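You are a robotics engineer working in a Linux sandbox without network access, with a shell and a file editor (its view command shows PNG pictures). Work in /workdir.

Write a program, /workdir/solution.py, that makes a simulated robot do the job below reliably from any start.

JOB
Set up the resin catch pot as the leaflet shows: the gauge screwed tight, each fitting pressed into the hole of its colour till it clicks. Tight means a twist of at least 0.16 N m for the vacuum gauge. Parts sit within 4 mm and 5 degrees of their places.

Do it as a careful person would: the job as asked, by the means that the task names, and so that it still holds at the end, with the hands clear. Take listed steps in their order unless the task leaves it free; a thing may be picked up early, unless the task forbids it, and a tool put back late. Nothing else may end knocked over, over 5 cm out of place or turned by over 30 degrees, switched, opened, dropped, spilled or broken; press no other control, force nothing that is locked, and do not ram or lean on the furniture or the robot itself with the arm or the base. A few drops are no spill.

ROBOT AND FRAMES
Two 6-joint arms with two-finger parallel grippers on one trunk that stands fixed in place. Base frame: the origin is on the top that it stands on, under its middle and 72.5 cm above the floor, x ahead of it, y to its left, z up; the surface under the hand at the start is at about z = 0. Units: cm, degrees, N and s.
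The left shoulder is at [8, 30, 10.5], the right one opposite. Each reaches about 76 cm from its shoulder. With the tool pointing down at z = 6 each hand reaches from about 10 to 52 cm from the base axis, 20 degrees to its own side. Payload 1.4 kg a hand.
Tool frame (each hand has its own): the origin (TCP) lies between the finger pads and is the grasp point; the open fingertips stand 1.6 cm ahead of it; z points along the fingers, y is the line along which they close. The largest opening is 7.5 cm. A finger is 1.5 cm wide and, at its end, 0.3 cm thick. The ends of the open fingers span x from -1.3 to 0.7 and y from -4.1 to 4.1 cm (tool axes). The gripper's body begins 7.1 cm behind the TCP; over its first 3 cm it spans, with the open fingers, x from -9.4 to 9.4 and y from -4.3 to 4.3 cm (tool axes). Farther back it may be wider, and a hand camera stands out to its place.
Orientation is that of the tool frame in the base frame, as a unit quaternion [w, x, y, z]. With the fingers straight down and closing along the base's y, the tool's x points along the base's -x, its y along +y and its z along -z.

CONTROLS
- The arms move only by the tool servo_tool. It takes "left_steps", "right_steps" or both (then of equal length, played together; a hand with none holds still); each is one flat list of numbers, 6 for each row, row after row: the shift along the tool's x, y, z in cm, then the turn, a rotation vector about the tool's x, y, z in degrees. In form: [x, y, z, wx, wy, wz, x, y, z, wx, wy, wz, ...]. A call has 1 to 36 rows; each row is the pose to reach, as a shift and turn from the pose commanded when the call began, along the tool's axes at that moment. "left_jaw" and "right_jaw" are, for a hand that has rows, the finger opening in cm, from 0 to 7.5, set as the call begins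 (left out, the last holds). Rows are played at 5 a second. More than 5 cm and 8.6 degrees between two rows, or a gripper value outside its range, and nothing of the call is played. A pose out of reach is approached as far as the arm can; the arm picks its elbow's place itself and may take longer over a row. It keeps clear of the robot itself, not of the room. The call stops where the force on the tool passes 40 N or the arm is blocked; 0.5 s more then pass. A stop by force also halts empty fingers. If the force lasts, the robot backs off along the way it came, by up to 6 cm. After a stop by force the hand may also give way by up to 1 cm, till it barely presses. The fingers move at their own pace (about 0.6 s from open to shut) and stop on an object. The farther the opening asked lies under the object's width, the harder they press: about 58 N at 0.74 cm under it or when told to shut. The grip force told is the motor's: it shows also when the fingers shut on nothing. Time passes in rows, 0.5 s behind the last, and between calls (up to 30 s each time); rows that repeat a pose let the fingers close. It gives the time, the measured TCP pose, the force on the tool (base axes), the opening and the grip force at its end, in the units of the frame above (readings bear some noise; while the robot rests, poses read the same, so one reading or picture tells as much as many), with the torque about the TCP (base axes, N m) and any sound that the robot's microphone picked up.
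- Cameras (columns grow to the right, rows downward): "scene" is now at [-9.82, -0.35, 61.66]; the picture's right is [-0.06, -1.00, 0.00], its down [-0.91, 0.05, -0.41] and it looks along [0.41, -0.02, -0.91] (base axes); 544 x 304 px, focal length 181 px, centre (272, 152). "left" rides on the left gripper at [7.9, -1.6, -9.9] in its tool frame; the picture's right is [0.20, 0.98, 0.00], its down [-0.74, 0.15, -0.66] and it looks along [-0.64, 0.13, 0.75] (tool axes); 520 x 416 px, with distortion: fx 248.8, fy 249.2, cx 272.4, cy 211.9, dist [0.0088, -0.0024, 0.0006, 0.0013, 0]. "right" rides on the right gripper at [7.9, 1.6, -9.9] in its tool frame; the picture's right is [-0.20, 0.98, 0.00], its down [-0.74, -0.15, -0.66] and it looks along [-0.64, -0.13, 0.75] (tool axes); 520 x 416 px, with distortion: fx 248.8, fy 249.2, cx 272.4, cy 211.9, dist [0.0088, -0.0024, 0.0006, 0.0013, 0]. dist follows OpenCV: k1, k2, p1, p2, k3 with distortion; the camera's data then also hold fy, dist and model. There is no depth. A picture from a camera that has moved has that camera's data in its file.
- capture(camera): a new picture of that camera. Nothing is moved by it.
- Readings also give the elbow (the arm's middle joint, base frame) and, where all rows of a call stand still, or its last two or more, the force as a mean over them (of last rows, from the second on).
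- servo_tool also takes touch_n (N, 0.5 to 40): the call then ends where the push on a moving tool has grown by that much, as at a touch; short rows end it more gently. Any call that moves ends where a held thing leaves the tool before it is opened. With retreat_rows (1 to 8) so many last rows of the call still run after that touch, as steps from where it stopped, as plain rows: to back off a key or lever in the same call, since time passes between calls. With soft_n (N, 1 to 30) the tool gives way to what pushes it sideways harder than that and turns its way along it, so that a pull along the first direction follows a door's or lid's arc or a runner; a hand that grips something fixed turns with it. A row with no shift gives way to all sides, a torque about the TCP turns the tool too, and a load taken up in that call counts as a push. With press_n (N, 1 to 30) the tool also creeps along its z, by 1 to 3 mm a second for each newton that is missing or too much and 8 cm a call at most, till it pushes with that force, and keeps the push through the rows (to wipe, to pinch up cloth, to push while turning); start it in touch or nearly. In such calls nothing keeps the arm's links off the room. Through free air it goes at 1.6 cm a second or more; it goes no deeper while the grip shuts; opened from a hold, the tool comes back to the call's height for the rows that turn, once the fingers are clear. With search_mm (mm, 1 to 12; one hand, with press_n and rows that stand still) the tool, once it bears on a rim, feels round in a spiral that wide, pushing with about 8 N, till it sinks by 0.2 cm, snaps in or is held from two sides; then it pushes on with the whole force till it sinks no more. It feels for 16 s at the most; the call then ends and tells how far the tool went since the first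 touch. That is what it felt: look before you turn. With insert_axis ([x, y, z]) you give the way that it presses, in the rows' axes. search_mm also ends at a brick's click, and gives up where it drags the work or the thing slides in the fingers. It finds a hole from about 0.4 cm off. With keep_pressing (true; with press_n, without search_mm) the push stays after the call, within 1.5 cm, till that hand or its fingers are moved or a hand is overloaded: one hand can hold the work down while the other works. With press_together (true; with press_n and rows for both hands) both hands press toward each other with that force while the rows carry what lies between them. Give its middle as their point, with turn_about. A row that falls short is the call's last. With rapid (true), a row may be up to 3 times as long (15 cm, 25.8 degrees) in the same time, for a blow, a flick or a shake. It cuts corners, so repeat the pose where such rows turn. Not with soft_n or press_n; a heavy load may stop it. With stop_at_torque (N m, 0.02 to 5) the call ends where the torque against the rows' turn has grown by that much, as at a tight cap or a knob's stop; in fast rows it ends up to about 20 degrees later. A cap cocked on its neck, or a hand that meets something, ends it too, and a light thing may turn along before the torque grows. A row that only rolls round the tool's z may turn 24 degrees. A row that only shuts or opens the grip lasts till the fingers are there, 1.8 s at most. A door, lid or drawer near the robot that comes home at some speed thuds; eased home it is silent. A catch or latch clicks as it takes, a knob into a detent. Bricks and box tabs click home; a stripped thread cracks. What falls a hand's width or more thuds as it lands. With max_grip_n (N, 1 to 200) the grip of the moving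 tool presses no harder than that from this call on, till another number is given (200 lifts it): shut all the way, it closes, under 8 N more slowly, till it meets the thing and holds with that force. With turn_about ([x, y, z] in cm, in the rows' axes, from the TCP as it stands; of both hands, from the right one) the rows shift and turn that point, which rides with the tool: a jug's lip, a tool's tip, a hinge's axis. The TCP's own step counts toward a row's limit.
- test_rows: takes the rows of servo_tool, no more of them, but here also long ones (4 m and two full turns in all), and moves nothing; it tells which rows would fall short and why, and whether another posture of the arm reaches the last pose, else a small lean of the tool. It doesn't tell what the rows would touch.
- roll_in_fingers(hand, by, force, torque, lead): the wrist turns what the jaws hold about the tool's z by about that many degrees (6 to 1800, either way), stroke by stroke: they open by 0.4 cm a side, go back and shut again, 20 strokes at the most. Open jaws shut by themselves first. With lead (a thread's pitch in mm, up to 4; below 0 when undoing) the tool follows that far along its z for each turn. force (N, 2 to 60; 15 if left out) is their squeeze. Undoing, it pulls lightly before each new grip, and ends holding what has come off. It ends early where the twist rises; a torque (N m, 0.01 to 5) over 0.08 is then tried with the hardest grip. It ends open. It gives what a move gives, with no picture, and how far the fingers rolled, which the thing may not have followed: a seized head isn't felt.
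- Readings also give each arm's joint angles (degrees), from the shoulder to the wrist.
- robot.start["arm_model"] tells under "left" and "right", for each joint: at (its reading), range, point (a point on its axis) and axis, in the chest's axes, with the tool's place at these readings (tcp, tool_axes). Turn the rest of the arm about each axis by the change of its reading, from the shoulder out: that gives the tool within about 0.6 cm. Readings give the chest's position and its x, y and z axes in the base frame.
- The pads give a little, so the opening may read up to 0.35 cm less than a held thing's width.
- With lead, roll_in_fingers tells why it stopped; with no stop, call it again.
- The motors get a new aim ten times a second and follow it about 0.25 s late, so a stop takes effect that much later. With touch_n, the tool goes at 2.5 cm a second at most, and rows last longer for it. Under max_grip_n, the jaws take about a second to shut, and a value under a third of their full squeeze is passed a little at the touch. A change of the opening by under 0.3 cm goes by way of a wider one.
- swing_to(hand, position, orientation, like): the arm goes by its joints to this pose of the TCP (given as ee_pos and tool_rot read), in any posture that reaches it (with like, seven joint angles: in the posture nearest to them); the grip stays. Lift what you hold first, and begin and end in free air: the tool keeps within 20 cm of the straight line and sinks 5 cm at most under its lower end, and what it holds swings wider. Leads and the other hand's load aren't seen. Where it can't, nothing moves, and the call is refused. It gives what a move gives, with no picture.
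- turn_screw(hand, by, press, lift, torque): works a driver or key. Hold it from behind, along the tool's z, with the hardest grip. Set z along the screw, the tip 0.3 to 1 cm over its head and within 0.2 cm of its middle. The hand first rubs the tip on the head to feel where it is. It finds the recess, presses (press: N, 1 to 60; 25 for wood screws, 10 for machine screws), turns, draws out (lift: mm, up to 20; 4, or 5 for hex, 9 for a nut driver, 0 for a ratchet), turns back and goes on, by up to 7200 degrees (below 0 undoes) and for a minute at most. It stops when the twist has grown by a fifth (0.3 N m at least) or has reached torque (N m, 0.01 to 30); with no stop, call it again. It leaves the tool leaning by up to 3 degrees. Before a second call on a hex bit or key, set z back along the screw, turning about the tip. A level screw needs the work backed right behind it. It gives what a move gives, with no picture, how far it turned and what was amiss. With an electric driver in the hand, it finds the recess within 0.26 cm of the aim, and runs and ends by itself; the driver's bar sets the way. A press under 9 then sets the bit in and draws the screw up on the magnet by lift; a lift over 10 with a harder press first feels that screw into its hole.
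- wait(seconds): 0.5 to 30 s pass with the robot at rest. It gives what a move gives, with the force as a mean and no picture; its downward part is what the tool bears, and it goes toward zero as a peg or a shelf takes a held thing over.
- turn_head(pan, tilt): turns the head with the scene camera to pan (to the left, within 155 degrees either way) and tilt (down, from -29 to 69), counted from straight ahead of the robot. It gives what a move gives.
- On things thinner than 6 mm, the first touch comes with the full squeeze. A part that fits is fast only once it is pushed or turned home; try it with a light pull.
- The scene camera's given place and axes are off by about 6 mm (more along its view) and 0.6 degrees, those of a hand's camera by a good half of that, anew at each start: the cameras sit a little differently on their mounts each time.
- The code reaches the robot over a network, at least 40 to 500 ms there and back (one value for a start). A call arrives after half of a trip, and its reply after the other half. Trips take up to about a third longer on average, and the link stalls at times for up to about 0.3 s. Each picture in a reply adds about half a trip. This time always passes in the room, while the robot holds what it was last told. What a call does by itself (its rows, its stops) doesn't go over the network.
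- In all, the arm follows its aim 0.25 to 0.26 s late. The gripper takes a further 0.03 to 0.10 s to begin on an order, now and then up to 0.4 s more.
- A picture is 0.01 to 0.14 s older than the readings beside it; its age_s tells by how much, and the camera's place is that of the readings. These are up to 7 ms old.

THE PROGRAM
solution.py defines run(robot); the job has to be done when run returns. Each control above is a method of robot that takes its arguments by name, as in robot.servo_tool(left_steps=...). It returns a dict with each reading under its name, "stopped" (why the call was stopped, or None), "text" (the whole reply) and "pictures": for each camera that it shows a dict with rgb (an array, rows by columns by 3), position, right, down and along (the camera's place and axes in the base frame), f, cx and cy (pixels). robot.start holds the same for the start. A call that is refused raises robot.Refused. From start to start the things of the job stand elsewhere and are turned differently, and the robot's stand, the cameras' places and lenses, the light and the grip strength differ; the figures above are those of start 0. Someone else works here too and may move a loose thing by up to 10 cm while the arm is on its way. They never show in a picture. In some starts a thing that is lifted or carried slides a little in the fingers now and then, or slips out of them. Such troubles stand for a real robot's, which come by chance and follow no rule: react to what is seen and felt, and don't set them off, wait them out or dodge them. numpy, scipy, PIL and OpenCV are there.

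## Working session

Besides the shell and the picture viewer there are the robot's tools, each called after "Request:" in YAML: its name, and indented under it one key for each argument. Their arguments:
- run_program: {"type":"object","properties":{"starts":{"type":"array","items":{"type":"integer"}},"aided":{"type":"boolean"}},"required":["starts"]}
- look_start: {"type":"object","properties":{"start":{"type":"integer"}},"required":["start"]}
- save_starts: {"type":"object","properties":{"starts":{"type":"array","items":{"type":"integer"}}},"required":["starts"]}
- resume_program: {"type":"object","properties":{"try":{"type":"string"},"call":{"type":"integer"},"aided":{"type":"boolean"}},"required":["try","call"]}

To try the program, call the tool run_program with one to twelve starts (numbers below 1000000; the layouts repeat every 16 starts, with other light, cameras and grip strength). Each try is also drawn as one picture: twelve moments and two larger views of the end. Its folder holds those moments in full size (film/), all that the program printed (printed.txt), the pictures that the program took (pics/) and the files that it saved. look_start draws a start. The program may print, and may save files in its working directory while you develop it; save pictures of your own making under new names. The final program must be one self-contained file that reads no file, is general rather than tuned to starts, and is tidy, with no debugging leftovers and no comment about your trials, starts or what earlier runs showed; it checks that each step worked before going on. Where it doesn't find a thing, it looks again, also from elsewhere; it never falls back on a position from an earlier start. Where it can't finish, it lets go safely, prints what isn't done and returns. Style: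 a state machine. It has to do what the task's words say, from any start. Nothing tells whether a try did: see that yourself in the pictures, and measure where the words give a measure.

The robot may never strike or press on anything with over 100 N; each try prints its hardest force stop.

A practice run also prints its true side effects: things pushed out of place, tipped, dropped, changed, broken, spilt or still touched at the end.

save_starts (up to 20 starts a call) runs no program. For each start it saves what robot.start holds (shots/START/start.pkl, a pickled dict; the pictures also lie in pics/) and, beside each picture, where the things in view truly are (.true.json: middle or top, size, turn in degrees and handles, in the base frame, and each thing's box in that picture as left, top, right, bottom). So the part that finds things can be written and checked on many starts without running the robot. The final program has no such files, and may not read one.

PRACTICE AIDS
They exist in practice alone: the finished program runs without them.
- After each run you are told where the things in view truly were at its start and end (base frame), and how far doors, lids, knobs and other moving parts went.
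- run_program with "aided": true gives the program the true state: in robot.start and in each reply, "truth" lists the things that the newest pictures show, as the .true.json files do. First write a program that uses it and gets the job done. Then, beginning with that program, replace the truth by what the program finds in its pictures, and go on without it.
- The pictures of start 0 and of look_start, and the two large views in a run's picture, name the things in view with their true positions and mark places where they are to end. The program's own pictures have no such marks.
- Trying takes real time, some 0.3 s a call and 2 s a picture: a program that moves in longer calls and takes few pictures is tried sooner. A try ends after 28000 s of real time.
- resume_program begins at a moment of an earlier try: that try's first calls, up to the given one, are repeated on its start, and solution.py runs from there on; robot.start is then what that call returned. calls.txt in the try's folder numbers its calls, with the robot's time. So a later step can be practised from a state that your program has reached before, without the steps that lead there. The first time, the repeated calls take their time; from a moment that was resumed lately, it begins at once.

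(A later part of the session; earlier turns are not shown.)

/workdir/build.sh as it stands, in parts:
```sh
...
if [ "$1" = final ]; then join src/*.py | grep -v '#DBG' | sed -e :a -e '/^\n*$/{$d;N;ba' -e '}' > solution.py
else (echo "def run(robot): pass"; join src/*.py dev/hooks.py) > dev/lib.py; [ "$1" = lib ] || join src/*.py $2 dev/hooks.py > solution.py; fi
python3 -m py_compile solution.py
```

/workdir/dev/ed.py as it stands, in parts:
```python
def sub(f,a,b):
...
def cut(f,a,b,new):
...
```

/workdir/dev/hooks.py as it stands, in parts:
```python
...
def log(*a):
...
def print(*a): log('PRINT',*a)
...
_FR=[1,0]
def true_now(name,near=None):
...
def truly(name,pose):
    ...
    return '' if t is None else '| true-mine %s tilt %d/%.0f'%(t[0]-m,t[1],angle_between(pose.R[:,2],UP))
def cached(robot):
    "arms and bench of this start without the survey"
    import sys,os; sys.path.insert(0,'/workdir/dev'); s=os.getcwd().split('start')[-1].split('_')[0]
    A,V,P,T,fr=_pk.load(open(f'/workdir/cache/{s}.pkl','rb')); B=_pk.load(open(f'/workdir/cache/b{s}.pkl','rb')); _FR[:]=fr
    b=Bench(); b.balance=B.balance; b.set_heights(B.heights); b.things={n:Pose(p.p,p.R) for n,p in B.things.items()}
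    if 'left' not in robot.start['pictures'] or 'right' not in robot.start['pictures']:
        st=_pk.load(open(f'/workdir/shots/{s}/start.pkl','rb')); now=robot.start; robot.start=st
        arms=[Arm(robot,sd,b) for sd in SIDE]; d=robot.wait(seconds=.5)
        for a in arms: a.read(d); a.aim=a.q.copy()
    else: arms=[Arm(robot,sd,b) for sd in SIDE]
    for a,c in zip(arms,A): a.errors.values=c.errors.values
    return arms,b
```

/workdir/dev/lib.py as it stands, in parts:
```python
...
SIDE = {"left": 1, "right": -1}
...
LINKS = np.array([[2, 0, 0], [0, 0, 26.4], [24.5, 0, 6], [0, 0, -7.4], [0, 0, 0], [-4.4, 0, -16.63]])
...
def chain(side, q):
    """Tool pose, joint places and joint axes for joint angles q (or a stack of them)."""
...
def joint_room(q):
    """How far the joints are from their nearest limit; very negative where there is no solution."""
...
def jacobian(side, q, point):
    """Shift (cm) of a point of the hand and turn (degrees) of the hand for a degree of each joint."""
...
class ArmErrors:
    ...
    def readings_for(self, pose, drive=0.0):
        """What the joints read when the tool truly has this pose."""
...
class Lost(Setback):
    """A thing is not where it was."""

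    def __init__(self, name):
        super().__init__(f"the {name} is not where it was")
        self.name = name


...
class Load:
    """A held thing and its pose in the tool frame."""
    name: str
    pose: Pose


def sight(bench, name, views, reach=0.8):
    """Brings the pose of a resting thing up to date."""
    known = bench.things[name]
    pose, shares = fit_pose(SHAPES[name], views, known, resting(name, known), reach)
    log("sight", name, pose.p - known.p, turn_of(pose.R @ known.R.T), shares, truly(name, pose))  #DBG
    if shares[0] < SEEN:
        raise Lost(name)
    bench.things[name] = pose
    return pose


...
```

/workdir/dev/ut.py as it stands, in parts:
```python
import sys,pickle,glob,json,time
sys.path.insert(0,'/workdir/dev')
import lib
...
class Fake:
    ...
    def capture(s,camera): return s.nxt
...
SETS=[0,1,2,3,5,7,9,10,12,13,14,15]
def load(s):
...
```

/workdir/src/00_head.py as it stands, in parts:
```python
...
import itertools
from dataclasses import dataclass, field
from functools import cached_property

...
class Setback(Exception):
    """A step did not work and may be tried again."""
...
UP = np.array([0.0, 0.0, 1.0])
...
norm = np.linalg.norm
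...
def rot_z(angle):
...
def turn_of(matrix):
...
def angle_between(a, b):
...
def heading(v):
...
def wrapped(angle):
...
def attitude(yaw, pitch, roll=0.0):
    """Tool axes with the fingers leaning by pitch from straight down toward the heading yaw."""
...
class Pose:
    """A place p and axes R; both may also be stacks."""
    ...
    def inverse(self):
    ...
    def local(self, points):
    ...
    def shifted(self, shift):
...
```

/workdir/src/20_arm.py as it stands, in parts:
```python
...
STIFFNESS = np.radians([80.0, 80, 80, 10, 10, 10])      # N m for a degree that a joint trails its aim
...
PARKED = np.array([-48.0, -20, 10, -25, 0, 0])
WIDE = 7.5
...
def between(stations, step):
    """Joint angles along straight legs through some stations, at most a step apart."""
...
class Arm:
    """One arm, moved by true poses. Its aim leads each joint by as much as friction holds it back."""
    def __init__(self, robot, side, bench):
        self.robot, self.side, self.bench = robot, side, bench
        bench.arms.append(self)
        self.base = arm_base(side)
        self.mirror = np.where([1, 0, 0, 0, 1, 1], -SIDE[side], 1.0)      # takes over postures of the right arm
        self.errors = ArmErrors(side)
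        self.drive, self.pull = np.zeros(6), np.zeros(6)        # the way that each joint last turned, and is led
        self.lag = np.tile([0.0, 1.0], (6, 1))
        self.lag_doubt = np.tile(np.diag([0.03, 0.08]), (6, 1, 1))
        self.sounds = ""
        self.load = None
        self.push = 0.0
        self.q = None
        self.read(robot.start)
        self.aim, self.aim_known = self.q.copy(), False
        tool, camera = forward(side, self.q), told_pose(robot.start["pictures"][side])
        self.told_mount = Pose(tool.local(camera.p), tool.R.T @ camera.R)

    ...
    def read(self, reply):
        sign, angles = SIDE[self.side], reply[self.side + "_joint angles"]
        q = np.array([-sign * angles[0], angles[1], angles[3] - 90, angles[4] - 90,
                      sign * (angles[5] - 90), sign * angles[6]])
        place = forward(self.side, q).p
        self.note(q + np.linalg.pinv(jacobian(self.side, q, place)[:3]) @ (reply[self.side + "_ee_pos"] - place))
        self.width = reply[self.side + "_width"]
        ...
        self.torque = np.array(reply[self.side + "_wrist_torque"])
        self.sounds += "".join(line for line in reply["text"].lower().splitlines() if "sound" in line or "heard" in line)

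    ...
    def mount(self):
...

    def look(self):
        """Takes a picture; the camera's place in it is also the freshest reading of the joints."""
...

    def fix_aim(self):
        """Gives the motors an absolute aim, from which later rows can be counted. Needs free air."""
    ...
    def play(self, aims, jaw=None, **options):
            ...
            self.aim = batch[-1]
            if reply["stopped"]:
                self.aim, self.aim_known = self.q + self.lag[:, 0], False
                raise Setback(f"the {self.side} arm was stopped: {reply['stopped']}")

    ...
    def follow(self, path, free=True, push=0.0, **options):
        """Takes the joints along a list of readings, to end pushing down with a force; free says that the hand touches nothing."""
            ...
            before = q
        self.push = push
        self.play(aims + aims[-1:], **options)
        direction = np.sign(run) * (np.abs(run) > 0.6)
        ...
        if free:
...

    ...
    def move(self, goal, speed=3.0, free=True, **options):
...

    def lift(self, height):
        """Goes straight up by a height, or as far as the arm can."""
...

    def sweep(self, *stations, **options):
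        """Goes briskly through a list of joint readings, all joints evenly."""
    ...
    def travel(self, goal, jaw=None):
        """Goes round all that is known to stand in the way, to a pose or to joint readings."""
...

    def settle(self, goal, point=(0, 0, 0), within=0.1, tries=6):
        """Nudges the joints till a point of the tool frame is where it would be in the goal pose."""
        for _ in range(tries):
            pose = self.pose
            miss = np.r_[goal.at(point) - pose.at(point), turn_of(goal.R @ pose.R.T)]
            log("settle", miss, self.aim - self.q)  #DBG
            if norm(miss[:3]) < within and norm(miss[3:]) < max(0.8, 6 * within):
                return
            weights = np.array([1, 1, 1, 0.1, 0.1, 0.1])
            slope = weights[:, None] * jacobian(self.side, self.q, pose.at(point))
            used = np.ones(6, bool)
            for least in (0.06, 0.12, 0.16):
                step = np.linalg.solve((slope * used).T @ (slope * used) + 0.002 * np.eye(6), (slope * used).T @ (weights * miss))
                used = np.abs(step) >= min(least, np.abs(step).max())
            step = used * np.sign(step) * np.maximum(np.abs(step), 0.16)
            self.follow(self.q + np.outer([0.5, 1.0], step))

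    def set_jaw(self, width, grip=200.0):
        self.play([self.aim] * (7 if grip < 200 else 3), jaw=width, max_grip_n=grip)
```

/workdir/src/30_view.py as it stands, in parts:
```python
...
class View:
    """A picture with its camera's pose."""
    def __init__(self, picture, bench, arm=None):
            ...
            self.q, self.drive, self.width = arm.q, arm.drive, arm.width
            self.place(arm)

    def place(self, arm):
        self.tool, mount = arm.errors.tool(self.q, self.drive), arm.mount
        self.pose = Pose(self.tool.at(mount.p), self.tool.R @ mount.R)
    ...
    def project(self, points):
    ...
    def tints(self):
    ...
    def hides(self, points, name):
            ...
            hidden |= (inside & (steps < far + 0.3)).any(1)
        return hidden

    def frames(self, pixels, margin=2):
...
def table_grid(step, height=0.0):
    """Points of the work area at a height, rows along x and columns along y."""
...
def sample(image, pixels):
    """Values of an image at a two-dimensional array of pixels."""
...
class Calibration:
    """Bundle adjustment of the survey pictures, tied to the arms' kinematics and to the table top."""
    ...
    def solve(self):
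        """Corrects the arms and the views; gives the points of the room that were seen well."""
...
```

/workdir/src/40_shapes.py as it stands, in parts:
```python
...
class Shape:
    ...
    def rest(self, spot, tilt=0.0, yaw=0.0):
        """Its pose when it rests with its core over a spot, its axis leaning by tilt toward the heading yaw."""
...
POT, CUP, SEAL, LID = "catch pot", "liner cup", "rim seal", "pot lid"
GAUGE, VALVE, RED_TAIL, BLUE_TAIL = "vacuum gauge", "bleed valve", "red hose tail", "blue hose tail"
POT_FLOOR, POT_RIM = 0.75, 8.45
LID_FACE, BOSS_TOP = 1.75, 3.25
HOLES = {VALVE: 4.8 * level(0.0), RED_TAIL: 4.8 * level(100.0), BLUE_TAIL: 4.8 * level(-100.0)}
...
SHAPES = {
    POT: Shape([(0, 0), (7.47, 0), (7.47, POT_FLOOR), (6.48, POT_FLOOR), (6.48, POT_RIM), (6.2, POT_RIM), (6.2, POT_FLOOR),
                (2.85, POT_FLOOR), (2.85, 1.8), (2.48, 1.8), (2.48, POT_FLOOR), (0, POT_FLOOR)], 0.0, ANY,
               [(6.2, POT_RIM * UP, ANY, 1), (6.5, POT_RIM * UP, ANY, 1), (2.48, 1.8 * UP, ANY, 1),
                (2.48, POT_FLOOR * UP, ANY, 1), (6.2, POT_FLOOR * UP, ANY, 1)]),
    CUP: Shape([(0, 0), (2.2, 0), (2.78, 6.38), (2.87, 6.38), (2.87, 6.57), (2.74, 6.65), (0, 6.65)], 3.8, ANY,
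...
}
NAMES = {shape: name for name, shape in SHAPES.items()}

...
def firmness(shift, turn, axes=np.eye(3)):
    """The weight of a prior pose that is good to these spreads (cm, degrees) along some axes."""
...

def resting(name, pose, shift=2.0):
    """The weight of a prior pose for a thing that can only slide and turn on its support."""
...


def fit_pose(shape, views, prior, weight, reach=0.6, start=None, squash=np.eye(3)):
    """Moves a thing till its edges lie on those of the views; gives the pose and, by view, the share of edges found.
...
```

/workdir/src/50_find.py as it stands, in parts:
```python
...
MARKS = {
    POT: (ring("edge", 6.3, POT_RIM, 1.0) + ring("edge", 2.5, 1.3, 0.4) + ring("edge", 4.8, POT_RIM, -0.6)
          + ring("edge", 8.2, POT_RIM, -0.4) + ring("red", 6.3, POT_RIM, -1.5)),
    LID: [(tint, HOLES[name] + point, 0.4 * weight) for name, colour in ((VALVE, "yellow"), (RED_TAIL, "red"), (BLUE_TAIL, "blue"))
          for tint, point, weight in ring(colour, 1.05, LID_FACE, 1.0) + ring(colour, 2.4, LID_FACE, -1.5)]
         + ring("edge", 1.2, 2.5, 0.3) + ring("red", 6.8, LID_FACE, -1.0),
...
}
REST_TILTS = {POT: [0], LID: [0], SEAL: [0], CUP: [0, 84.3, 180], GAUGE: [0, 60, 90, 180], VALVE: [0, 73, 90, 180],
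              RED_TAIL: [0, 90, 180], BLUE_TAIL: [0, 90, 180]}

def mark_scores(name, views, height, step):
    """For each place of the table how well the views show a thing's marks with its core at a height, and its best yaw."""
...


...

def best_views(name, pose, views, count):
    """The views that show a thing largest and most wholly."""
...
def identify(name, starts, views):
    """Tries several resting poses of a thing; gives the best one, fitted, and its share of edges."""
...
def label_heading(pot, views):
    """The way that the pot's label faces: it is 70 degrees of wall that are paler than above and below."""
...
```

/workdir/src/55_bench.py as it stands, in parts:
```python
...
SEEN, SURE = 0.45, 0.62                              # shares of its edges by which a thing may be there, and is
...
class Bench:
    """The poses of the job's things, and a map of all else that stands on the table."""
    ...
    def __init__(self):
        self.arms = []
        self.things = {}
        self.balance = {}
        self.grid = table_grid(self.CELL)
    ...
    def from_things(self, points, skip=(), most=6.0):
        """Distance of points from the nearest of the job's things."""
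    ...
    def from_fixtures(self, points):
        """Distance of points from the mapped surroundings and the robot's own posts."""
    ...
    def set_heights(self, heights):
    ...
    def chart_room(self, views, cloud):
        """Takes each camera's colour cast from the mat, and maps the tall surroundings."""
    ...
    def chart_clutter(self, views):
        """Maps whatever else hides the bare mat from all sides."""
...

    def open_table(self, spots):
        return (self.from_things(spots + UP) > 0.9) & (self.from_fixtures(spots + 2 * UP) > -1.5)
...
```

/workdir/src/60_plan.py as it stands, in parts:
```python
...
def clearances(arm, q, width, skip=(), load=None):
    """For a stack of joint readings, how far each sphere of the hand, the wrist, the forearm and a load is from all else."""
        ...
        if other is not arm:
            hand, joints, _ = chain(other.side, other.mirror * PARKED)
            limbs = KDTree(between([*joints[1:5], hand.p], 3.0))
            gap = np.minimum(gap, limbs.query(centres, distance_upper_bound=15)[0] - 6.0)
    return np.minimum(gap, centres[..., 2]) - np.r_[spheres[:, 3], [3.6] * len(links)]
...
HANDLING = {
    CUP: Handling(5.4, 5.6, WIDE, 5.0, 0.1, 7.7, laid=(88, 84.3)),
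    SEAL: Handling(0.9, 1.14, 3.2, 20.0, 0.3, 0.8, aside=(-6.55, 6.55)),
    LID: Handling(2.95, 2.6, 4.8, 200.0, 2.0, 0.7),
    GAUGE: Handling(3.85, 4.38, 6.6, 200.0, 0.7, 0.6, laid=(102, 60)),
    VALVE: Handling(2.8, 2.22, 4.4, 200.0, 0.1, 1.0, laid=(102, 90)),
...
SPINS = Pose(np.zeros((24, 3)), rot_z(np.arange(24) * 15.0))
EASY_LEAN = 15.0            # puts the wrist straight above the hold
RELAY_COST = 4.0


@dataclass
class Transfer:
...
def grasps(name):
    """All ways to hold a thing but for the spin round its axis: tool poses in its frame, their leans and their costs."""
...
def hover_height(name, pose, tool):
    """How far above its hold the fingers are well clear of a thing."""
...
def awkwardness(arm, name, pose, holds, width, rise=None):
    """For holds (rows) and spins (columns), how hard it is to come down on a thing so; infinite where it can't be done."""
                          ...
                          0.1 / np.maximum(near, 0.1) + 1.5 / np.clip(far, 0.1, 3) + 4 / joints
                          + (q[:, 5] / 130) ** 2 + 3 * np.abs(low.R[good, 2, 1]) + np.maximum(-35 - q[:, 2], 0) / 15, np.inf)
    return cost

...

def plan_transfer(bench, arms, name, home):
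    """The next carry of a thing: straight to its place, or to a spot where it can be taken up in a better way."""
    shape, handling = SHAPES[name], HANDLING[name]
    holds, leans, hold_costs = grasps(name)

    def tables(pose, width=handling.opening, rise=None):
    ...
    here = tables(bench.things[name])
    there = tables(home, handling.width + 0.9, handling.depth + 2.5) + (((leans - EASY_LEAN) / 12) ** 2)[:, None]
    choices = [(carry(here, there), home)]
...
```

```bash
cd /workdir && cat > src/65_skills.py <<'EOF'
# ---------------------------------------------------------------- taking and putting

class Lost(Setback):
    """A thing is not where it was."""

    def __init__(self, name):
        super().__init__(f"the {name} is not where it was")
        self.name = name


@dataclass
class Load:
    """A held thing and its pose in the tool frame."""
    name: str
    pose: Pose


def sight(bench, name, views, reach=0.8, weight=None):
    """Brings the pose of a resting thing up to date."""
    known = bench.things[name]
    pose, shares = fit_pose(SHAPES[name], views, known, resting(name, known) if weight is None else weight, reach)
    log("sight", name, pose.p - known.p, turn_of(pose.R @ known.R.T), shares, truly(name, pose))  #DBG
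    if shares[0] < SEEN:
        raise Lost(name)
    bench.put(name, pose)
    return pose


def feel_load(arm):
    """Checks by the opening that the fingers still hold their thing."""
    name, width = arm.load.name, HANDLING[arm.load.name].width
    if abs(arm.width - width + 0.15) > 0.35 + 0.12 * width:
        arm.load = None
        raise Lost(name)


def check_load(arm):
    """Looks how the held thing sits between the fingers; gives the view."""
    feel_load(arm)
    view, name = arm.look(), arm.load.name
    tool, closing = view.tool, view.tool.R[:, 1]
    squash = np.eye(3) + (name == CUP) * ((arm.width + 0.15) / HANDLING[CUP].width - 1) * np.outer(closing, closing)
    weight = firmness((0.1, 0.05, 0.1), (1.5, 3, 3), tool.R)
    pose, shares = fit_pose(SHAPES[name], [view], tool @ arm.load.pose, weight, 0.6, squash=squash)
    log("in hand", name, tool.local(pose.p) - arm.load.pose.p, turn_of(tool.R.T @ pose.R @ arm.load.pose.R.T), shares, arm.width, truly(name, pose))  #DBG
    _KEEP.setdefault("held", []).append((len(_REC), name, arm.load.pose.p, arm.load.pose.R))  #DBG
    arm.load.pose, arm.bench.things[name] = tool.inverse @ pose, pose
    return view


def pick(arm, name, grasp):
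    """Comes down on a thing, takes it and lifts it a little."""
    bench, handling = arm.bench, HANDLING[name]
    rise = hover_height(name, bench.things[name], bench.things[name] @ grasp) * UP
    arm.travel((bench.things[name] @ grasp).shifted(rise), handling.opening)
    above = arm.look()
    goal = sight(bench, name, [above]) @ grasp
    arm.move(goal.shifted(rise - 2 * UP), 1.0)
    arm.move(goal, 0.8)
    goal = sight(bench, name, [arm.look(), above], 0.4) @ grasp
    if arm.settle(goal, within=0.17, tries=3) > 0.45:
        raise Setback(f"the fingers do not get round the {name}")
    arm.set_jaw(0.0, handling.force)
    tool = arm.pose
    log("grip", arm.width, arm.squeeze, goal.local(tool.p))  #DBG
    arm.load = Load(name, (tool.inverse @ bench.things[name]).shifted(-tool.local(goal.p) * [0, 1, 0]))
    feel_load(arm)
    arm.lift(3.0 + bench.sunk(name))
    check_load(arm)


def best_spin(arm, seat, depth):
    """The turn about its axis with which the held thing is easiest to bring down on a seat."""
    name = arm.load.name
    costs = awkwardness(arm, name, seat, arm.load.pose.inverse[None], HANDLING[name].width + RELEASE, depth + 1.5)[0]
    if name != LID and np.isinf(costs.min()):
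        raise Setback(f"the {name} is held too awkwardly")
    return SPINS[0 if name == LID else costs.argmin()]


def let_go(arm):
    """Takes the push off and opens the fingers just clear of the thing."""
    name = arm.load.name
    arm.relax()
    arm.bench.put(name, arm.pose @ arm.load.pose)
    arm.set_jaw(HANDLING[name].width + RELEASE)
    arm.load = None


def set_down(arm, seat):
    """Puts the held thing on the table."""
    name, seat = arm.load.name, seat @ best_spin(arm, seat, 0.0)

    def above(height):
        return (seat @ arm.load.pose.inverse).shifted(height * UP)

    arm.travel(above(3.0))
    check_load(arm)
    arm.move(above(0.7), 0.7)
    check_load(arm)
    arm.settle(above(0.5), arm.load.pose.p, 0.2, 3)
    arm.move(above(-0.1), 0.2, False, push=0.5 + HANDLING[name].weight)
    let_go(arm)
    arm.lift(5.0)


def insert(arm):
    """Lowers the held thing into its seat with a light push; where it stays on the edge, lines it up anew."""
    bench, name = arm.bench, arm.load.name
    handling, support = HANDLING[name], SEATS[name][0]
    spin, push = best_spin(arm, bench.home(name), handling.depth), 2.0 + handling.weight

    def above(height):
        return (bench.home(name) @ spin @ arm.load.pose.inverse).shifted(height * UP)

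    arm.travel(above(handling.depth + 2.5))
    views = [check_load(arm)]
    sight(bench, support, views)
    for _ in range(4):
        arm.move(above(handling.depth + 0.6), 0.7)
        views = [check_load(arm), views[-1]]
        sight(bench, support, views, 0.4)
        if name == CUP:
            arm.move(above(1.8), 1.0)
        arm.settle(above(min(handling.depth, 1.1) + 0.45), arm.load.pose.p, tries=4)
        arm.move(above(handling.slack), 0.25, False)
        arm.press(push)
        sight(bench, support, [check_load(arm), views[0]], 0.4)
        miss = bench.things[name].p - bench.home(name).p
        log("down", name, miss, arm.force, relative(name, bench))  #DBG
        if miss[2] < handling.slack + 0.25 and norm(miss[:2]) < 0.6:
            return
        arm.move(arm.pose.shifted(0.8 * UP), 0.4, False)
    raise Setback(f"the {name} does not go into its place")


def press_in(arm):
    """Pushes the held fitting ever harder till it clicks."""
    name, arm.sounds = arm.load.name, ""
    arm.relax()
    for force in (5, 8, 11, 14, 17, 20, 24, 28):
        arm.press(force)
        log("press", force, (arm.pose @ arm.load.pose).p - arm.bench.home(name).p, arm.force, relative(name, arm.bench))  #DBG
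        if "click" in arm.sounds:
            return
    log("NO CLICK")  #DBG


# ---------------------------------------------------------------- turning the gauge

class Wrench:
    """A hand round the gauge's body that turns it stroke by stroke; angles count anticlockwise from above."""
    PRESS = 16.0            # keeps the lid from turning along

    def __init__(self, bench):
        holds, leans, costs = grasps(GAUGE)
        choices = []
        for arm, lean in itertools.product(bench.arms, (15, 20, 25, 30, 35)):
            hold = holds[np.argmin(np.abs(leans - lean) + costs)]
            able = np.isfinite(awkwardness(arm, GAUGE, bench.things[GAUGE], hold[None], HANDLING[GAUGE].opening, 0.5)[0])
            room = ndimage.distance_transform_cdt(np.tile(able, 3))[len(able):-len(able)]
            choices.append((min(room.max(), 6) - lean / 8, arm, SPINS[room.argmax()] @ hold, 15.0 * min(room.max() - 1, 5)))
        _, self.arm, self.hold, self.half_stroke = max(choices, key=lambda choice: choice[0])
        self.bench = bench
        log("wrench", self.arm.side, self.half_stroke, angle_between(self.hold.R[:, 2], -UP))  #DBG
        if self.half_stroke < 20:
            raise Setback("no hand has room to turn the gauge")

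    def at(self, angles):
        return self.bench.things[GAUGE] @ Pose(np.zeros(3), rot_z(angles)) @ self.hold

    def come_down(self):
        arm, bench = self.arm, self.bench
        arm.travel(self.at(0.0).shifted(4.5 * UP), HANDLING[GAUGE].opening)
        view = arm.look()
        sight(bench, LID, [view])
        sight(bench, GAUGE, [view], 0.5, ON_ITS_AXIS)
        arm.move(self.at(0.0), 1.0)

    def turn(self, start, end, press, twist):
        """One stroke, which ends early where it takes a twist (N m); gives how far it went and whether it did."""
        arm, way = self.arm, np.sign(end - start)
        now = turn_of(arm.pose.R @ self.at(0.0).R.T)[2]
        arm.follow(arm.errors.readings_for(self.at(np.linspace(now, start, 3 + int(abs(start - now) / 7)))))
        arm.settle(self.at(start), within=0.17, tries=2)
        arm.set_jaw(0.0)
        arm.load = Load(GAUGE, self.hold.inverse)
        feel_load(arm)
        arm.press(press)
        marks, felt = np.linspace(start, end, 2 + int(abs(end - start) / 22)), []
        for before, after in zip(marks, marks[1:]):
            path = arm.errors.readings_for(self.at(np.linspace(before, after, 5)[1:]))
            arm.follow(path, False, press)
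            felt.append(way * STIFFNESS[5] * (path[-1] - arm.q)[5])
            if felt[-1] > twist:
                break
        log("turn", np.array(felt), arm.torque, arm.force, arm.pose.p - self.at(after).p, relative(GAUGE, self.bench))  #DBG
        arm.relax()
        arm.set_jaw(HANDLING[GAUGE].width + 1.5)
        arm.load = None
        return abs(after - start), felt[-1] > twist
EOF
cat > src/70_job.py <<'EOF'
# ---------------------------------------------------------------- the job

STEPS = [CUP, SEAL, LID, GAUGE, VALVE, BLUE_TAIL, RED_TAIL]
TIGHT = 0.3                 # N m, well over what is asked, since the twist is felt through the wrist's friction
TRIES = 7
RAISED = np.array([0.0, -5, 3, -23, 0, 0])
SURVEY = np.array([[-35, -37, 42, -37, 35, -57], [-25, 11, -7, -11, 21, -72], [53, -22, 25, -9, -17, -85],
                   [51, -4, 21, -8, 21, -58], [51, 32, -53, -11, -18, -72], [84, -9, 24, -54, -22, -6],
                   [102, -31, 36, -20, -44, 23], [45, 34, -47, -18, 27, 80], [38, 36, -37, -24, 24, 92],
                   [-20, 15, -7, -6, 9, 83], [-9, -37, 22, -27, -13, 57]], float)


class Job:
    """The state machine: each state is a method that gives the next one."""

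    def __init__(self, robot):
        self.robot, self.bench = robot, Bench()
        self.arms = [Arm(robot, side, self.bench) for side in SIDE]
        self.done, self.missing, self.failures = set(), [], Counter()
        self.step = self.transfer = self.origin = self.trouble = self.head = None

    def run(self):
        state = self.survey
        while state:
            log("STATE", state.__name__, self.step)  #DBG
            try:
                state = state()
            except (Setback, self.robot.Refused) as trouble:
                log("SETBACK", trouble)  #DBG
                self.trouble, state = trouble, self.recover

    def park(self, but=None):
        """Takes the arms out of the way."""
        for arm in self.arms:
            if arm is not but and np.abs(arm.q - PARKED * arm.mirror).max() > 6:
                arm.travel(PARKED * arm.mirror)

    def overview(self):
        view = View(self.robot.capture(camera="scene")["pictures"]["scene"], self.bench)
        view.pose = self.head or view.pose
        return view

    def looks_at(self, point, count, skip=()):
        views = []
        for arm, q in vantages(self.bench, point, count, skip):
            self.park(but=arm)
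            arm.travel(q, WIDE)
            views.append(arm.look())
        return views

    def survey(self):
        """Looks over the table with both hands, calibrates arms and cameras, and finds the things."""
        bench, views = self.bench, []
        self.robot.turn_head(pan=0, tilt=55)
        for arm in self.arms:
            arm.sweep(RAISED, jaw=0.3)
            arm.fix_aim()
        for arm in self.arms:
            for q in SURVEY * arm.mirror:
                arm.sweep(q)
                views.append(arm.look())
            arm.sweep(PARKED * arm.mirror)
        views.append(self.overview())
        bench.chart_room(views, Calibration(views, self.arms).solve())
        self.head = views[-1].pose
        self.missing = [name for name in MARKS if not bench.find(name, views)]
        bench.chart_clutter(views)
        surveyed(self)  #DBG
        return self.choose

    def choose(self):
        """Checks that all is where it was, and takes up the first step that isn't done."""
        self.step = next((name for name in STEPS if name not in self.done and self.failures[name] < TRIES), None)
        if self.step is None:
            return self.inspect
        self.missing += self.bench.moved(self.overview())
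        if self.missing:
            return self.search
        return self.screw if self.step == GAUGE and GAUGE in self.bench.placed else self.pick

    def search(self):
        """Looks for a thing with the head, closely at the likeliest places, and at last all over the table."""
        bench, name = self.bench, self.missing[0]
        self.park()
        views = [self.overview()]
        spots = [bench.things[name].p] if name in bench.things else []
        spots = bench.leads(name, views)[:1] + spots
        further = [np.array([x, y, 0.0]) for x in (25, 48) for y in (-8, 16, -32, 36)]
        visited = []
        while spots or further:
            spot = (spots or further).pop(0)
            if all(norm(spot - before) > 5 for before in visited):
                visited.append(spot)
                views += self.looks_at(spot, 2, [name])
                if bench.find(name, views):
                    self.missing = [other for other in self.missing if other != name]
                    return self.choose
                spots += bench.leads(name, views)[:1]
        raise Setback(f"the {name} cannot be found")

    def pick(self):
        name, bench = self.step, self.bench
        self.transfer, self.origin = plan_transfer(bench, name, self.failures[name]), bench.things[name]
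        self.park(but=self.transfer.arm)
        pick(self.transfer.arm, name, self.transfer.grasp)
        return self.place if self.transfer.final else self.relay

    def relay(self):
        """Puts the thing down where it can be taken in a better way."""
        arm, goal = self.transfer.arm, self.transfer.goal
        set_down(arm, goal)
        if goal.R[2, 2] > 0.9:
            self.bench.put(self.step, goal)
            sight(self.bench, self.step, [arm.look()])
        else:
            self.missing.append(self.step)
        self.failures[self.step] += 0.5
        return self.choose

    def place(self):
        name, bench, arm = self.step, self.bench, self.transfer.arm
        insert(arm)
        if name in HOLES:
            press_in(arm)
        let_go(arm)
        arm.lift(5.0)
        bench.put(name, bench.home(name))
        sight(bench, name, [arm.look()], 0.8, firmness((0.1, 0.1, 0.5), (4, 4, 10 if name == LID else 0.01)))
        log("placed", name, relative(name, bench))  #DBG
        if not bench.sits(name):
            raise Setback(f"the {name} does not sit in its place")
        bench.placed.append(name)
        if name != GAUGE:
            self.done.add(name)
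        return self.choose

    def screw(self):
        """Screws the gauge down till it is tight, and turns the lid back if it has gone along."""
        bench = self.bench
        bench.put(GAUGE, bench.home(GAUGE))
        wrench = Wrench(bench)
        self.park(but=wrench.arm)
        wrench.come_down()
        turned, tight = 0.0, False
        while not tight:
            if turned > 1500:
                raise Setback("the gauge does not get tight")
            stroke, tight = wrench.turn(wrench.half_stroke, -wrench.half_stroke, wrench.PRESS if turned else 5.0, TIGHT)
            turned += stroke
        for _ in range(3):
            gauge = bench.things[GAUGE]
            skew = turn_of(bench.home(LID).R @ sight(bench, LID, [wrench.arm.look()], 2.0).R.T)[2]
            bench.things[GAUGE].R = gauge.R
            log("skew", skew, relative(LID, bench))  #DBG
            if abs(skew) < 1.5:
                break
            wrench.turn(-skew / 2, skew / 2, 0.0, TIGHT / 2)
        wrench.arm.lift(5.0)
        self.done.add(GAUGE)
        return self.choose

    def recover(self):
        """Frees the hands after a setback, and tries again or gives up."""
        trouble = self.trouble
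        self.failures[self.step] += 1
        if isinstance(trouble, Lost):
            self.missing.insert(0, trouble.name)
        for arm in self.arms:
            self.free(arm)
        if self.failures[self.step] >= TRIES and self.step not in HOLES:
            return self.finish
        return self.choose if self.head else self.survey

    def free(self, arm):
        """Puts back what a hand holds, and takes it up into free air."""
        with suppress(Setback, self.robot.Refused):
            if np.abs(arm.q - PARKED * arm.mirror).max() > 6:
                arm.relax()
                arm.lift(4.0 + (self.bench.sunk(arm.load.name) if arm.load else 3.0))
            if not arm.aim_known:
                arm.fix_aim()
            if arm.load:
                self.missing.append(arm.load.name)
                set_down(arm, self.origin)

    def inspect(self):
        return self.finish

    def finish(self):
        self.park()
        for name in STEPS:
            if name not in self.done:
                print(f"Not done: the {name}.")


def run(robot):
    Job(robot).run()
EOF
cat >> src/60_plan.py <<'EOF'


def vantages(bench, point, count, skip):
    """An arm and its joint readings for several looks at a point, from well above the table and from sides far apart."""
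    yaws, pitches, distances = np.array(list(itertools.product(np.arange(0.0, 360, 20), (-10, 10, 25, 40), (14, 19)))).T
    axes = attitude(yaws, pitches)
    tools = Pose(point - distances[:, None] * axes[..., 2], axes)
    for arm in sorted(bench.arms, key=lambda arm: abs(norm((point - arm.base)[:2]) - 33)):
        q = arm.errors.readings_for(tools)
        good = (joint_room(q) > 4) & (q[:, 2] > -60) & (norm((tools.at(LINKS[5]) - arm.base)[:, :2], axis=1) > 12)
        if good.any():
            good[good] = clearances(arm, q[good], WIDE).min(1) > 3
        if good.any():
            q, eyes = q[good], tools[good].at(arm.mount.p)
            worth = -0.02 * norm(q - arm.q, axis=1) - 0.3 * distances[good] - 20 * bench.screened(point + UP, eyes, skip)
            for _ in range(count):
                best = worth.argmax()
                worth -= np.maximum(20 - norm(eyes - eyes[best], axis=1), 0)
                yield arm, q[best]
            return
EOF
python3 - <<'EOF'
import sys; sys.path.insert(0,'/workdir/dev')
from ed import *
sub('src/00_head.py','from dataclasses import dataclass, field\n','from collections import Counter\nfrom contextlib import suppress\nfrom dataclasses import dataclass\n')
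# arm
sub('src/20_arm.py','''            if reply["stopped"]:
                self.aim, self.aim_known = self.q + self.lag[:, 0], False
                raise Setback(f"the {self.side} arm was stopped: {reply['stopped']}")''','''            if reply["stopped"] or "out of reach" in reply["text"]:
                self.aim, self.aim_known, self.pull, self.push = self.q, False, np.zeros(6), 0.0
                raise Setback(f"the {self.side} arm was stopped: {reply['stopped'] or 'out of reach'}")''')
sub('src/20_arm.py','''        self.push = push
''','''        self.target, self.push = path[-1], push
''')
sub('src/20_arm.py','''        self.aim, self.aim_known = self.q.copy(), False''','''        self.target, self.aim, self.aim_known = self.q, self.q, False''')
sub('src/20_arm.py','''    def lift(self''','''    def press(self, force):
        """Pushes down with a force where the hand has been sent."""
        self.follow([self.target] * (2 + int(abs(force - self.push) / 4)), False, force)

    def relax(self):
        """Takes all push and twist off the hand where it is."""
        self.pull = np.zeros(6)
        self.follow([self.q] * (2 + int(self.push / 6)), False)

    def lift(self''')
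cut('src/20_arm.py','    def settle','    def set_jaw','''    def settle(self, goal, point=(0, 0, 0), within=0.1, tries=6):
        """Nudges the joints till a point of the tool frame is where it would be in the goal pose; gives the distance left."""
        for left in range(tries, -1, -1):
            pose = self.pose
            miss = np.r_[goal.at(point) - pose.at(point), turn_of(goal.R @ pose.R.T)]
            log("settle", miss, self.aim - self.q)  #DBG
            if left == 0 or norm(miss[:3] * [1, 1, 0.7]) < within and norm(miss[3:]) < 1.2:
                return norm(miss[:3])
            weights = np.array([1, 1, 1, 0.1, 0.1, 0.1])
            slope = weights[:, None] * jacobian(self.side, self.q, pose.at(point))
            used = np.ones(6, bool)
            for least in (0.06, 0.12, 0.16):
                step = np.linalg.solve((slope * used).T @ (slope * used) + 0.002 * np.eye(6), (slope * used).T @ (weights * miss))
                used = np.abs(step) >= min(least, np.abs(step).max())
            step = used * np.sign(step) * np.maximum(np.abs(step), 0.16)
            self.follow(self.q + np.outer([0.5, 1.0], step))

''')
sub('src/20_arm.py','''    def look(self):''','''    def limbs(self, q):
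        """Points along the arm's links."""
        hand, joints, _ = chain(self.side, q)
        return between([*joints[1:5], hand.p], 3.0)

    def look(self):''')
sub('src/20_arm.py','if "sound" in line or "heard" in line','if "sound" in line or "heard" in line or "click" in line')
sub('src/60_plan.py','''            hand, joints, _ = chain(other.side, other.mirror * PARKED)
            limbs = KDTree(between([*joints[1:5], hand.p], 3.0))
''','''            limbs = KDTree(other.limbs(other.mirror * PARKED))
''')
sub('src/60_plan.py','def plan_transfer(bench, arms, name, home):','def plan_transfer(bench, name, failures):')
sub('src/60_plan.py','''    shape, handling = SHAPES[name], HANDLING[name]
    holds, leans, hold_costs = grasps(name)
''','''    shape, handling, arms, home = SHAPES[name], HANDLING[name], bench.arms, bench.home(name)
    holds, leans, hold_costs = grasps(name)
''')
sub('src/60_plan.py','''    there = tables(home, handling.width + 0.9''','''    here += max(failures - 1.5, 0) * np.random.default_rng(int(2 * failures)).random((len(arms), 1, here.shape[2]))
    there = tables(home, handling.width + RELEASE''')
sub('src/60_plan.py','RELAY_COST = 4.0\n','RELAY_COST = 4.0\nRELEASE = 1.1               # by which the fingers open to let go\n')
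sub('src/60_plan.py','''np.maximum(-35 - q[:, 2], 0) / 15, np.inf)''','''np.maximum(-35 - q[:, 2], 0) / 15
                          + 2 * arm.bench.screened(pose.at(SHAPES[name].middle), low[good].at(arm.mount.p), [name, POT]), np.inf)''')
# view
sub('src/30_view.py','''            self.place(arm)
''','''            self.place(arm)
        else:
            self.limbs = np.vstack([arm.limbs(arm.q) for arm in bench.arms])
''')
sub('src/30_view.py','''        return hidden
''','''        else:
            hidden |= (norm(np.cross(rays, self.limbs - self.pose.p), axis=-1) < 7).any(1)
        return hidden
''')
sub('src/40_shapes.py','''def resting(''','''ON_ITS_AXIS = firmness((0.03, 0.03, 0.5), (0.3, 0.3, 0.01))


def resting(''')
sub('src/40_shapes.py','''NAMES = {''','''SEATS = {CUP: (POT, 0.85 * UP), SEAL: (POT, 7.63 * UP), LID: (POT, 8.38 * UP), GAUGE: (LID, 2.65 * UP),
         **{name: (LID, hole + 0.7 * UP) for name, hole in HOLES.items()}}      # what each part sits on, and where
NAMES = {''')
# find
cut('src/50_find.py','def mark_scores','def best_views','''def mark_scores(name, views, cores):
    """For a grid of places how well the views show a thing's marks with its core there, and its best yaw."""
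    plans = {}
    for tint, rise in {(tint, point[2]) for tint, point, _ in MARKS[name]}:
        total, count = 0.0, 1e-3
        for view in views:
            pixels = view.project(cores + rise * UP)
            framed = view.frames(pixels)
            total, count = total + framed * (sample(view.tints[tint], pixels) / 255), count + framed
        plans[tint, rise] = cv2.GaussianBlur((total / count).astype(np.float32), (0, 0), 0.7)
    yaws = np.arange(0.0, 360, 10 if name == LID else 360)
    scores = np.array([sum(weight * np.roll(plans[tint, point[2]], np.round(-(rot_z(yaw) @ point)[:2] / FINE).astype(int), (0, 1))
                           for tint, point, weight in MARKS[name]) for yaw in yaws])
    return scores.max(0), yaws[scores.argmax(0)]


def guesses(name, views, grid, allowed):
    """Yields, for the likeliest spots of a grid first, the ways in which a thing may rest there."""
    shape = SHAPES[name]
    maps = {tilt: mark_scores(name, views, grid + shape.rest(0 * UP, tilt).at(shape.core)) for tilt in REST_TILTS[name]}
    best = np.max([scores for scores, _ in maps.values()], 0) * allowed
    while best.max() > 0.12:
        near, poses = norm(grid - grid.reshape(-1, 3)[best.argmax()], axis=-1) < 3, []
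        for tilt, (scores, yaws) in maps.items():
            peak = scores[near].argmax()
            poses += [shape.rest(grid[near][peak], tilt, yaw)
                      for yaw in (np.arange(0.0, 360, 45) if 0 < tilt < 180 else [yaws[near][peak]])]
        best[near] = 0
        yield poses


''')
sub('src/50_find.py','REST_TILTS = ','FINE = 0.35         # step of the grid on which things are spotted\nREST_TILTS = ')
sub('src/55_bench.py','''        self.things = {}
''','''        self.things, self.placed = {}, []
''')
cut('src/55_bench.py','    def open_table',None,'''    def screened(self, point, eyes, skip):
        """From which places a point is hidden by things or surroundings."""
        line = point + (eyes - point)[:, None] * np.linspace(0.1, 0.9, 15)[:, None]
        return (np.minimum(self.from_things(line, skip, 1.0), self.from_fixtures(line) + 0.5) < 0.6).any(1)

    def put(self, name, pose):
        """Notes a thing's pose; what sits on it goes along."""
        for part in self.placed:
            if SEATS[part][0] == name:
                self.put(part, pose @ self.things[name].inverse @ self.things[part])
        self.things[name] = pose

    def home(self, name):
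        support, seat = SEATS[name]
        return Pose(self.things[support].at(seat), rot_z(heading(self.things[support].R[:, 0])))

    def sits(self, name):
        miss = self.things[name].p - self.home(name).p
        return norm(miss[:2]) < 0.45 and miss[2] < 0.3 and angle_between(self.things[name].R[:, 2], UP) < 4.5

    def sunk(self, name):
        """How far a thing has to rise to be out of the pot."""
        place = self.things[name].p - self.things[POT].p
        return max(POT_RIM - place[2], 0) if norm(place[:2]) < 6 else 0.0

    def ground(self, name):
        """The spots on which a loose thing could rest, and which of them are free."""
        grid = table_grid(FINE)
        if name != POT and POT in self.things:
            pot = self.things[POT].p
            top = self.things[LID].p[2] + LID_FACE if LID in self.placed else SEATS[name][1][2] if name in (SEAL, LID) else POT_FLOOR
            grid[norm((grid - pot)[..., :2], axis=-1) < 7, 2] = top
        return grid, (self.from_things(grid + 1.3 * UP, [name]) > 0.9) & (self.from_fixtures(grid + 2 * UP) > -1.5)

    def leads(self, name, views):
        """The likeliest places of a thing."""
        return [starts[0].p for starts in itertools.islice(guesses(name, views, *self.ground(name)), 3)]

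    def find(self, name, views):
        """Searches views for a thing and notes its pose; tells whether a hand camera has seen it."""
        best, found = SEEN, None
        for starts in itertools.islice(guesses(name, views, *self.ground(name)), 6):
            close = best_views(name, starts[0], views, 3)
            if any(view.side for view in close):
                pose, share = identify(name, starts, close)
                if share > best:
                    best, found = share, pose
                if share > SURE:
                    break
        if found:
            self.put(name, Pose(found.p, rot_z(label_heading(found, views) + 180)) if name == POT else found)
            log("found", name, best, found.p, truly(name, found))  #DBG
        return found is not None

    def moved(self, view):
        """The loose things that a view fails to show at their places."""
        shares = {name: fit_pose(SHAPES[name], [view], pose, resting(name, pose, 0.3), 0.6)[1][0]
                  for name, pose in self.things.items() if name not in self.placed}
        log("moved?", {name[-8:]: round(float(share), 2) for name, share in shares.items()})  #DBG
        return [name for name, share in shares.items() if share < 0.3]
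''')
cut('dev/hooks.py','def cached(robot)',None,'''def relative(name,b):
    sup,seat=SEATS[name]; t=true_now(name,b.things[name].p); u=true_now(sup)
    if t is None or u is None: return ''
    o=u[0]-(4.3 if sup==POT else 1.65)*UP+rot_z(u[2]+90)@seat
    return '| TRUE %s tilt %d yaw %d sup %d'%(t[0]-o-SHAPES[name].middle,t[1],wrapped(t[2]-u[2]),u[2])
def _start():
    import os; return os.getcwd().split('start')[-1].split('_')[0]
def surveyed(job):
    b=job.bench; A=[];B=[]
    for n in (POT,CUP,SEAL,LID,GAUGE,VALVE):
        t=true_now(n)
        if t and n in b.things:
            m=b.things[n].at(SHAPES[n].middle)
            if norm(m-t[0])<3.5: A.append(t[0][0]+1j*t[0][1]); B.append(m[0]+1j*m[1])
    if len(A)>2: A=np.array(A);B=np.array(B); r=np.vdot(A-A.mean(),B-B.mean()); r/=abs(r); _FR[:]=r,B.mean()-r*A.mean()
    _KEEP.update(values=[a.errors.values for a in job.arms],balance=b.balance,heights=b.heights,frame=list(_FR),head=(job.head.p,job.head.R),things={n:(p.p,p.R) for n,p in b.things.items()})
    _pk.dump(_KEEP,open(f'/workdir/cache/k{_start()}.pkl','wb'))
def cached_survey(job):
    import os; f=f'/workdir/cache/k{_start()}.pkl'
    if not os.path.exists(f): return _survey(job)
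    K=_pk.load(open(f,'rb')); K.pop('lag',0); _KEEP.update(K); b=job.bench; _FR[:]=K['frame']
    job.robot.turn_head(pan=0,tilt=55)
    for a in job.arms: a.sweep(RAISED,jaw=.3); a.fix_aim(); a.sweep(PARKED*a.mirror)
    for a,v in zip(job.arms,K['values']): a.errors.values=v
    b.balance=K['balance']; b.set_heights(K['heights']); b.things={n:Pose(*p) for n,p in K['things'].items()}; job.head=Pose(*K['head'])
    job.missing=[n for n in MARKS if n not in b.things]
    return job.choose
_survey=Job.survey
if 'CACHED' in globals(): Job.survey=cached_survey
''')
EOF
echo "CACHED = True" > dev/c.py; ./build.sh dev dev/c.py; cd dev; cat > t.py <<'EOF'
from ut import *
for s in SETS:
    A,V,P,T,fr=pickle.load(open(f'/workdir/cache/{s}.pkl','rb')); b=pickle.load(open(f'/workdir/cache/b{s}.pkl','rb'))
    pickle.dump(dict(values=[a.errors.values for a in A],balance=b.balance,heights=b.heights,frame=list(fr),head=(V[-1].pose.p,V[-1].pose.R),things={n:(p.p,p.R) for n,p in b.things.items()}),open(f'/workdir/cache/k{s}.pkl','wb'))
EOF
python3 t.py
cat > /workdir/dev/lg.sh <<'EOF'
#!/bin/bash
# lg.sh RUN pattern [width]
for d in /workdir/runs/$1*; do echo "== $(basename $d)"; grep -E "${2:-SETBACK|CRASH|Error|PRINT|placed|plan}" $d/log.txt | sed -e 's/  */ /g' -e 's/\[ /[/g' -e 's/ \]/]/g' -e 's/hose tail/t/;s/vacuum //;s/bleed //;s/liner //;s/rim //;s/pot lid/lid/;s/catch //' | cut -c1-${3:-140}; done
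EOF
chmod +x /workdir/dev/lg.sh
```

```text
(no output)
```

Request:
run_program:
  starts: [0,7]
  aided: true

```text
start 0: the program ran to its end; ended at 40 s after 22 calls; force stops 0; side effects: cp liner is still touched; picture: runs/013_start0/film.png
truly, at the start (base frame, cm): catch pot middle [25.8, 16.4, 4.3], turned -88.0 degrees; liner cup middle [40.8, 11.1, 3.3], turned -144.0 degrees; rim seal middle [19.7, -2.7, 0.7], turned 24.0 degrees; pot lid middle [40.5, -2.1, 1.7], turned -88.0 degrees; vacuum gauge middle [34.7, -28.4, 2.4], turned -71.0 degrees; hose tail middle [47.7, -17.2, 2.3], turned -96.0 degrees; hose tail middle [13.3, -20.9, 2.3], turned -79.0 degrees; bleed valve middle [55.1, -21.6, 1.8], turned 9.0 degrees; fittings block middle [31.8, -17.5, 0.9], turned -90.0 degrees; balsa core block middle [31.8, -44.5, 1.0], turned -93.0 degrees; leaflet middle [59.5, 13.0, 13.3], turned -90.0 degrees; foam core block middle [20.8, -54.0, 1.0], turned -95.0 degrees; plywood hard point middle [9.8, -44.5, 1.0], turned -94.0 degrees; cover nut middle [22.8, 60.0, 1.2], turned -90.0 degrees; light cover middle [36.8, 66.0, 1.0], turned -90.0 degrees; plywood hard point middle [9.8, -54.0, 1.0], turned -86.0 degrees
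truly, at the end (base frame, cm): catch pot middle [25.8, 16.4, 4.3], turned -88.0 degrees; liner cup middle [25.8, 16.2, 5.7], turned -144.0 degrees; rim seal middle [19.7, -2.7, 0.7], turned 24.0 degrees; pot lid middle [40.5, -2.1, 1.7], turned -88.0 degrees; vacuum gauge middle [34.7, -28.4, 2.4], turned -71.0 degrees; hose tail middle [47.7, -17.2, 2.3], turned -96.0 degrees; hose tail middle [13.3, -20.9, 2.3], turned -79.0 degrees; foam core block middle [20.8, -54.0, 1.0], turned -95.0 degrees; foam core block middle [20.8, -44.5, 1.0], turned -85.0 degrees; balsa core block middle [31.8, -54.0, 1.0], turned -87.0 degrees; balsa core block middle [31.8, -44.5, 1.0], turned -93.0 degrees; leaflet middle [59.5, 13.0, 13.3], turned -90.0 degrees; fittings block middle [31.8, -17.5, 0.9], turned -90.0 degrees; leaflet middle [51.7, -79.0, 13.3], turned -90.0 degrees
CRASH AttributeError("'Handling' object has no attribute 'slack'")

start 7: the program ran to its end; ended at 35 s after 23 calls; force stops 0; side effects: cp liner is still touched; picture: runs/013_start7/film.png
truly, at the start (base frame, cm): catch pot middle [37.5, 15.8, 4.3], turned -110.0 degrees; liner cup middle [33.1, 34.0, 3.3], turned 36.0 degrees; rim seal middle [20.5, -3.7, 0.7], turned -82.0 degrees; pot lid middle [41.3, -3.0, 1.7], turned -90.0 degrees; vacuum gauge middle [25.9, -28.1, 2.4], turned 79.0 degrees; hose tail middle [18.4, 9.4, 2.3], turned -50.0 degrees; hose tail middle [46.7, -16.6, 2.3], turned -52.0 degrees; bleed valve middle [7.9, -12.2, 1.8], turned -91.0 degrees; fittings block middle [31.8, -17.5, 0.9], turned -90.0 degrees; balsa core block middle [31.8, -44.5, 1.0], turned -93.0 degrees; leaflet middle [59.5, 13.0, 13.3], turned -90.0 degrees;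 balsa core block middle [31.8, -54.0, 1.0], turned -87.0 degrees; foam core block middle [20.8, -54.0, 1.0], turned -95.0 degrees; plywood hard point middle [9.8, -44.5, 1.0], turned -94.0 degrees; cover nut middle [22.8, 60.0, 1.2], turned -90.0 degrees; light cover middle [36.8, 66.0, 1.0], turned -90.0 degrees
truly, at the end (base frame, cm): catch pot middle [37.5, 15.8, 4.3], turned -110.0 degrees; liner cup middle [37.6, 15.8, 5.7], turned 20.0 degrees; rim seal middle [20.5, -3.7, 0.7], turned -82.0 degrees; pot lid middle [41.3, -3.0, 1.7], turned -90.0 degrees; vacuum gauge middle [25.9, -28.1, 2.4], turned 79.0 degrees; hose tail middle [18.4, 9.4, 2.3], turned -50.0 degrees; hose tail middle [46.7, -16.6, 2.3], turned -52.0 degrees; bleed valve middle [7.9, -12.2, 1.8], turned -91.0 degrees; leaflet middle [59.5, 13.0, 13.3], turned -90.0 degrees; foam core block middle [20.8, -54.0, 1.0], turned -95.0 degrees; foam core block middle [20.8, -44.5, 1.0], turned -85.0 degrees; balsa core block middle [31.8, -54.0, 1.0], turned -87.0 degrees; balsa core block middle [31.8, -44.5, 1.0], turned -93.0 degrees; fittings block middle [31.8, -17.5, 0.9], turned -90.0 degrees; leaflet middle [51.7, -79.0, 13.3], turned -90.0 degrees
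CRASH AttributeError("'Handling' object has no attribute 'slack'")
```

```bash
cd /workdir; dev/lg.sh 013 'SETBACK|CRASH|Error|PRINT|placed|plan|turn|press|REPLY|skew|down'
```

```text
== 013_start0
[8 14s] plan cup left lean 17.5 bite 0.0 cost 2.11 home
[22 40s] CRASH Traceback (most recent call last):
AttributeError: 'Handling' object has no attribute 'slack'
== 013_start7
[8 13s] plan cup left lean 17.5 bite 0.0 cost 2.1 home
[23 35s] CRASH Traceback (most recent call last):
AttributeError: 'Handling' object has no attribute 'slack'
```

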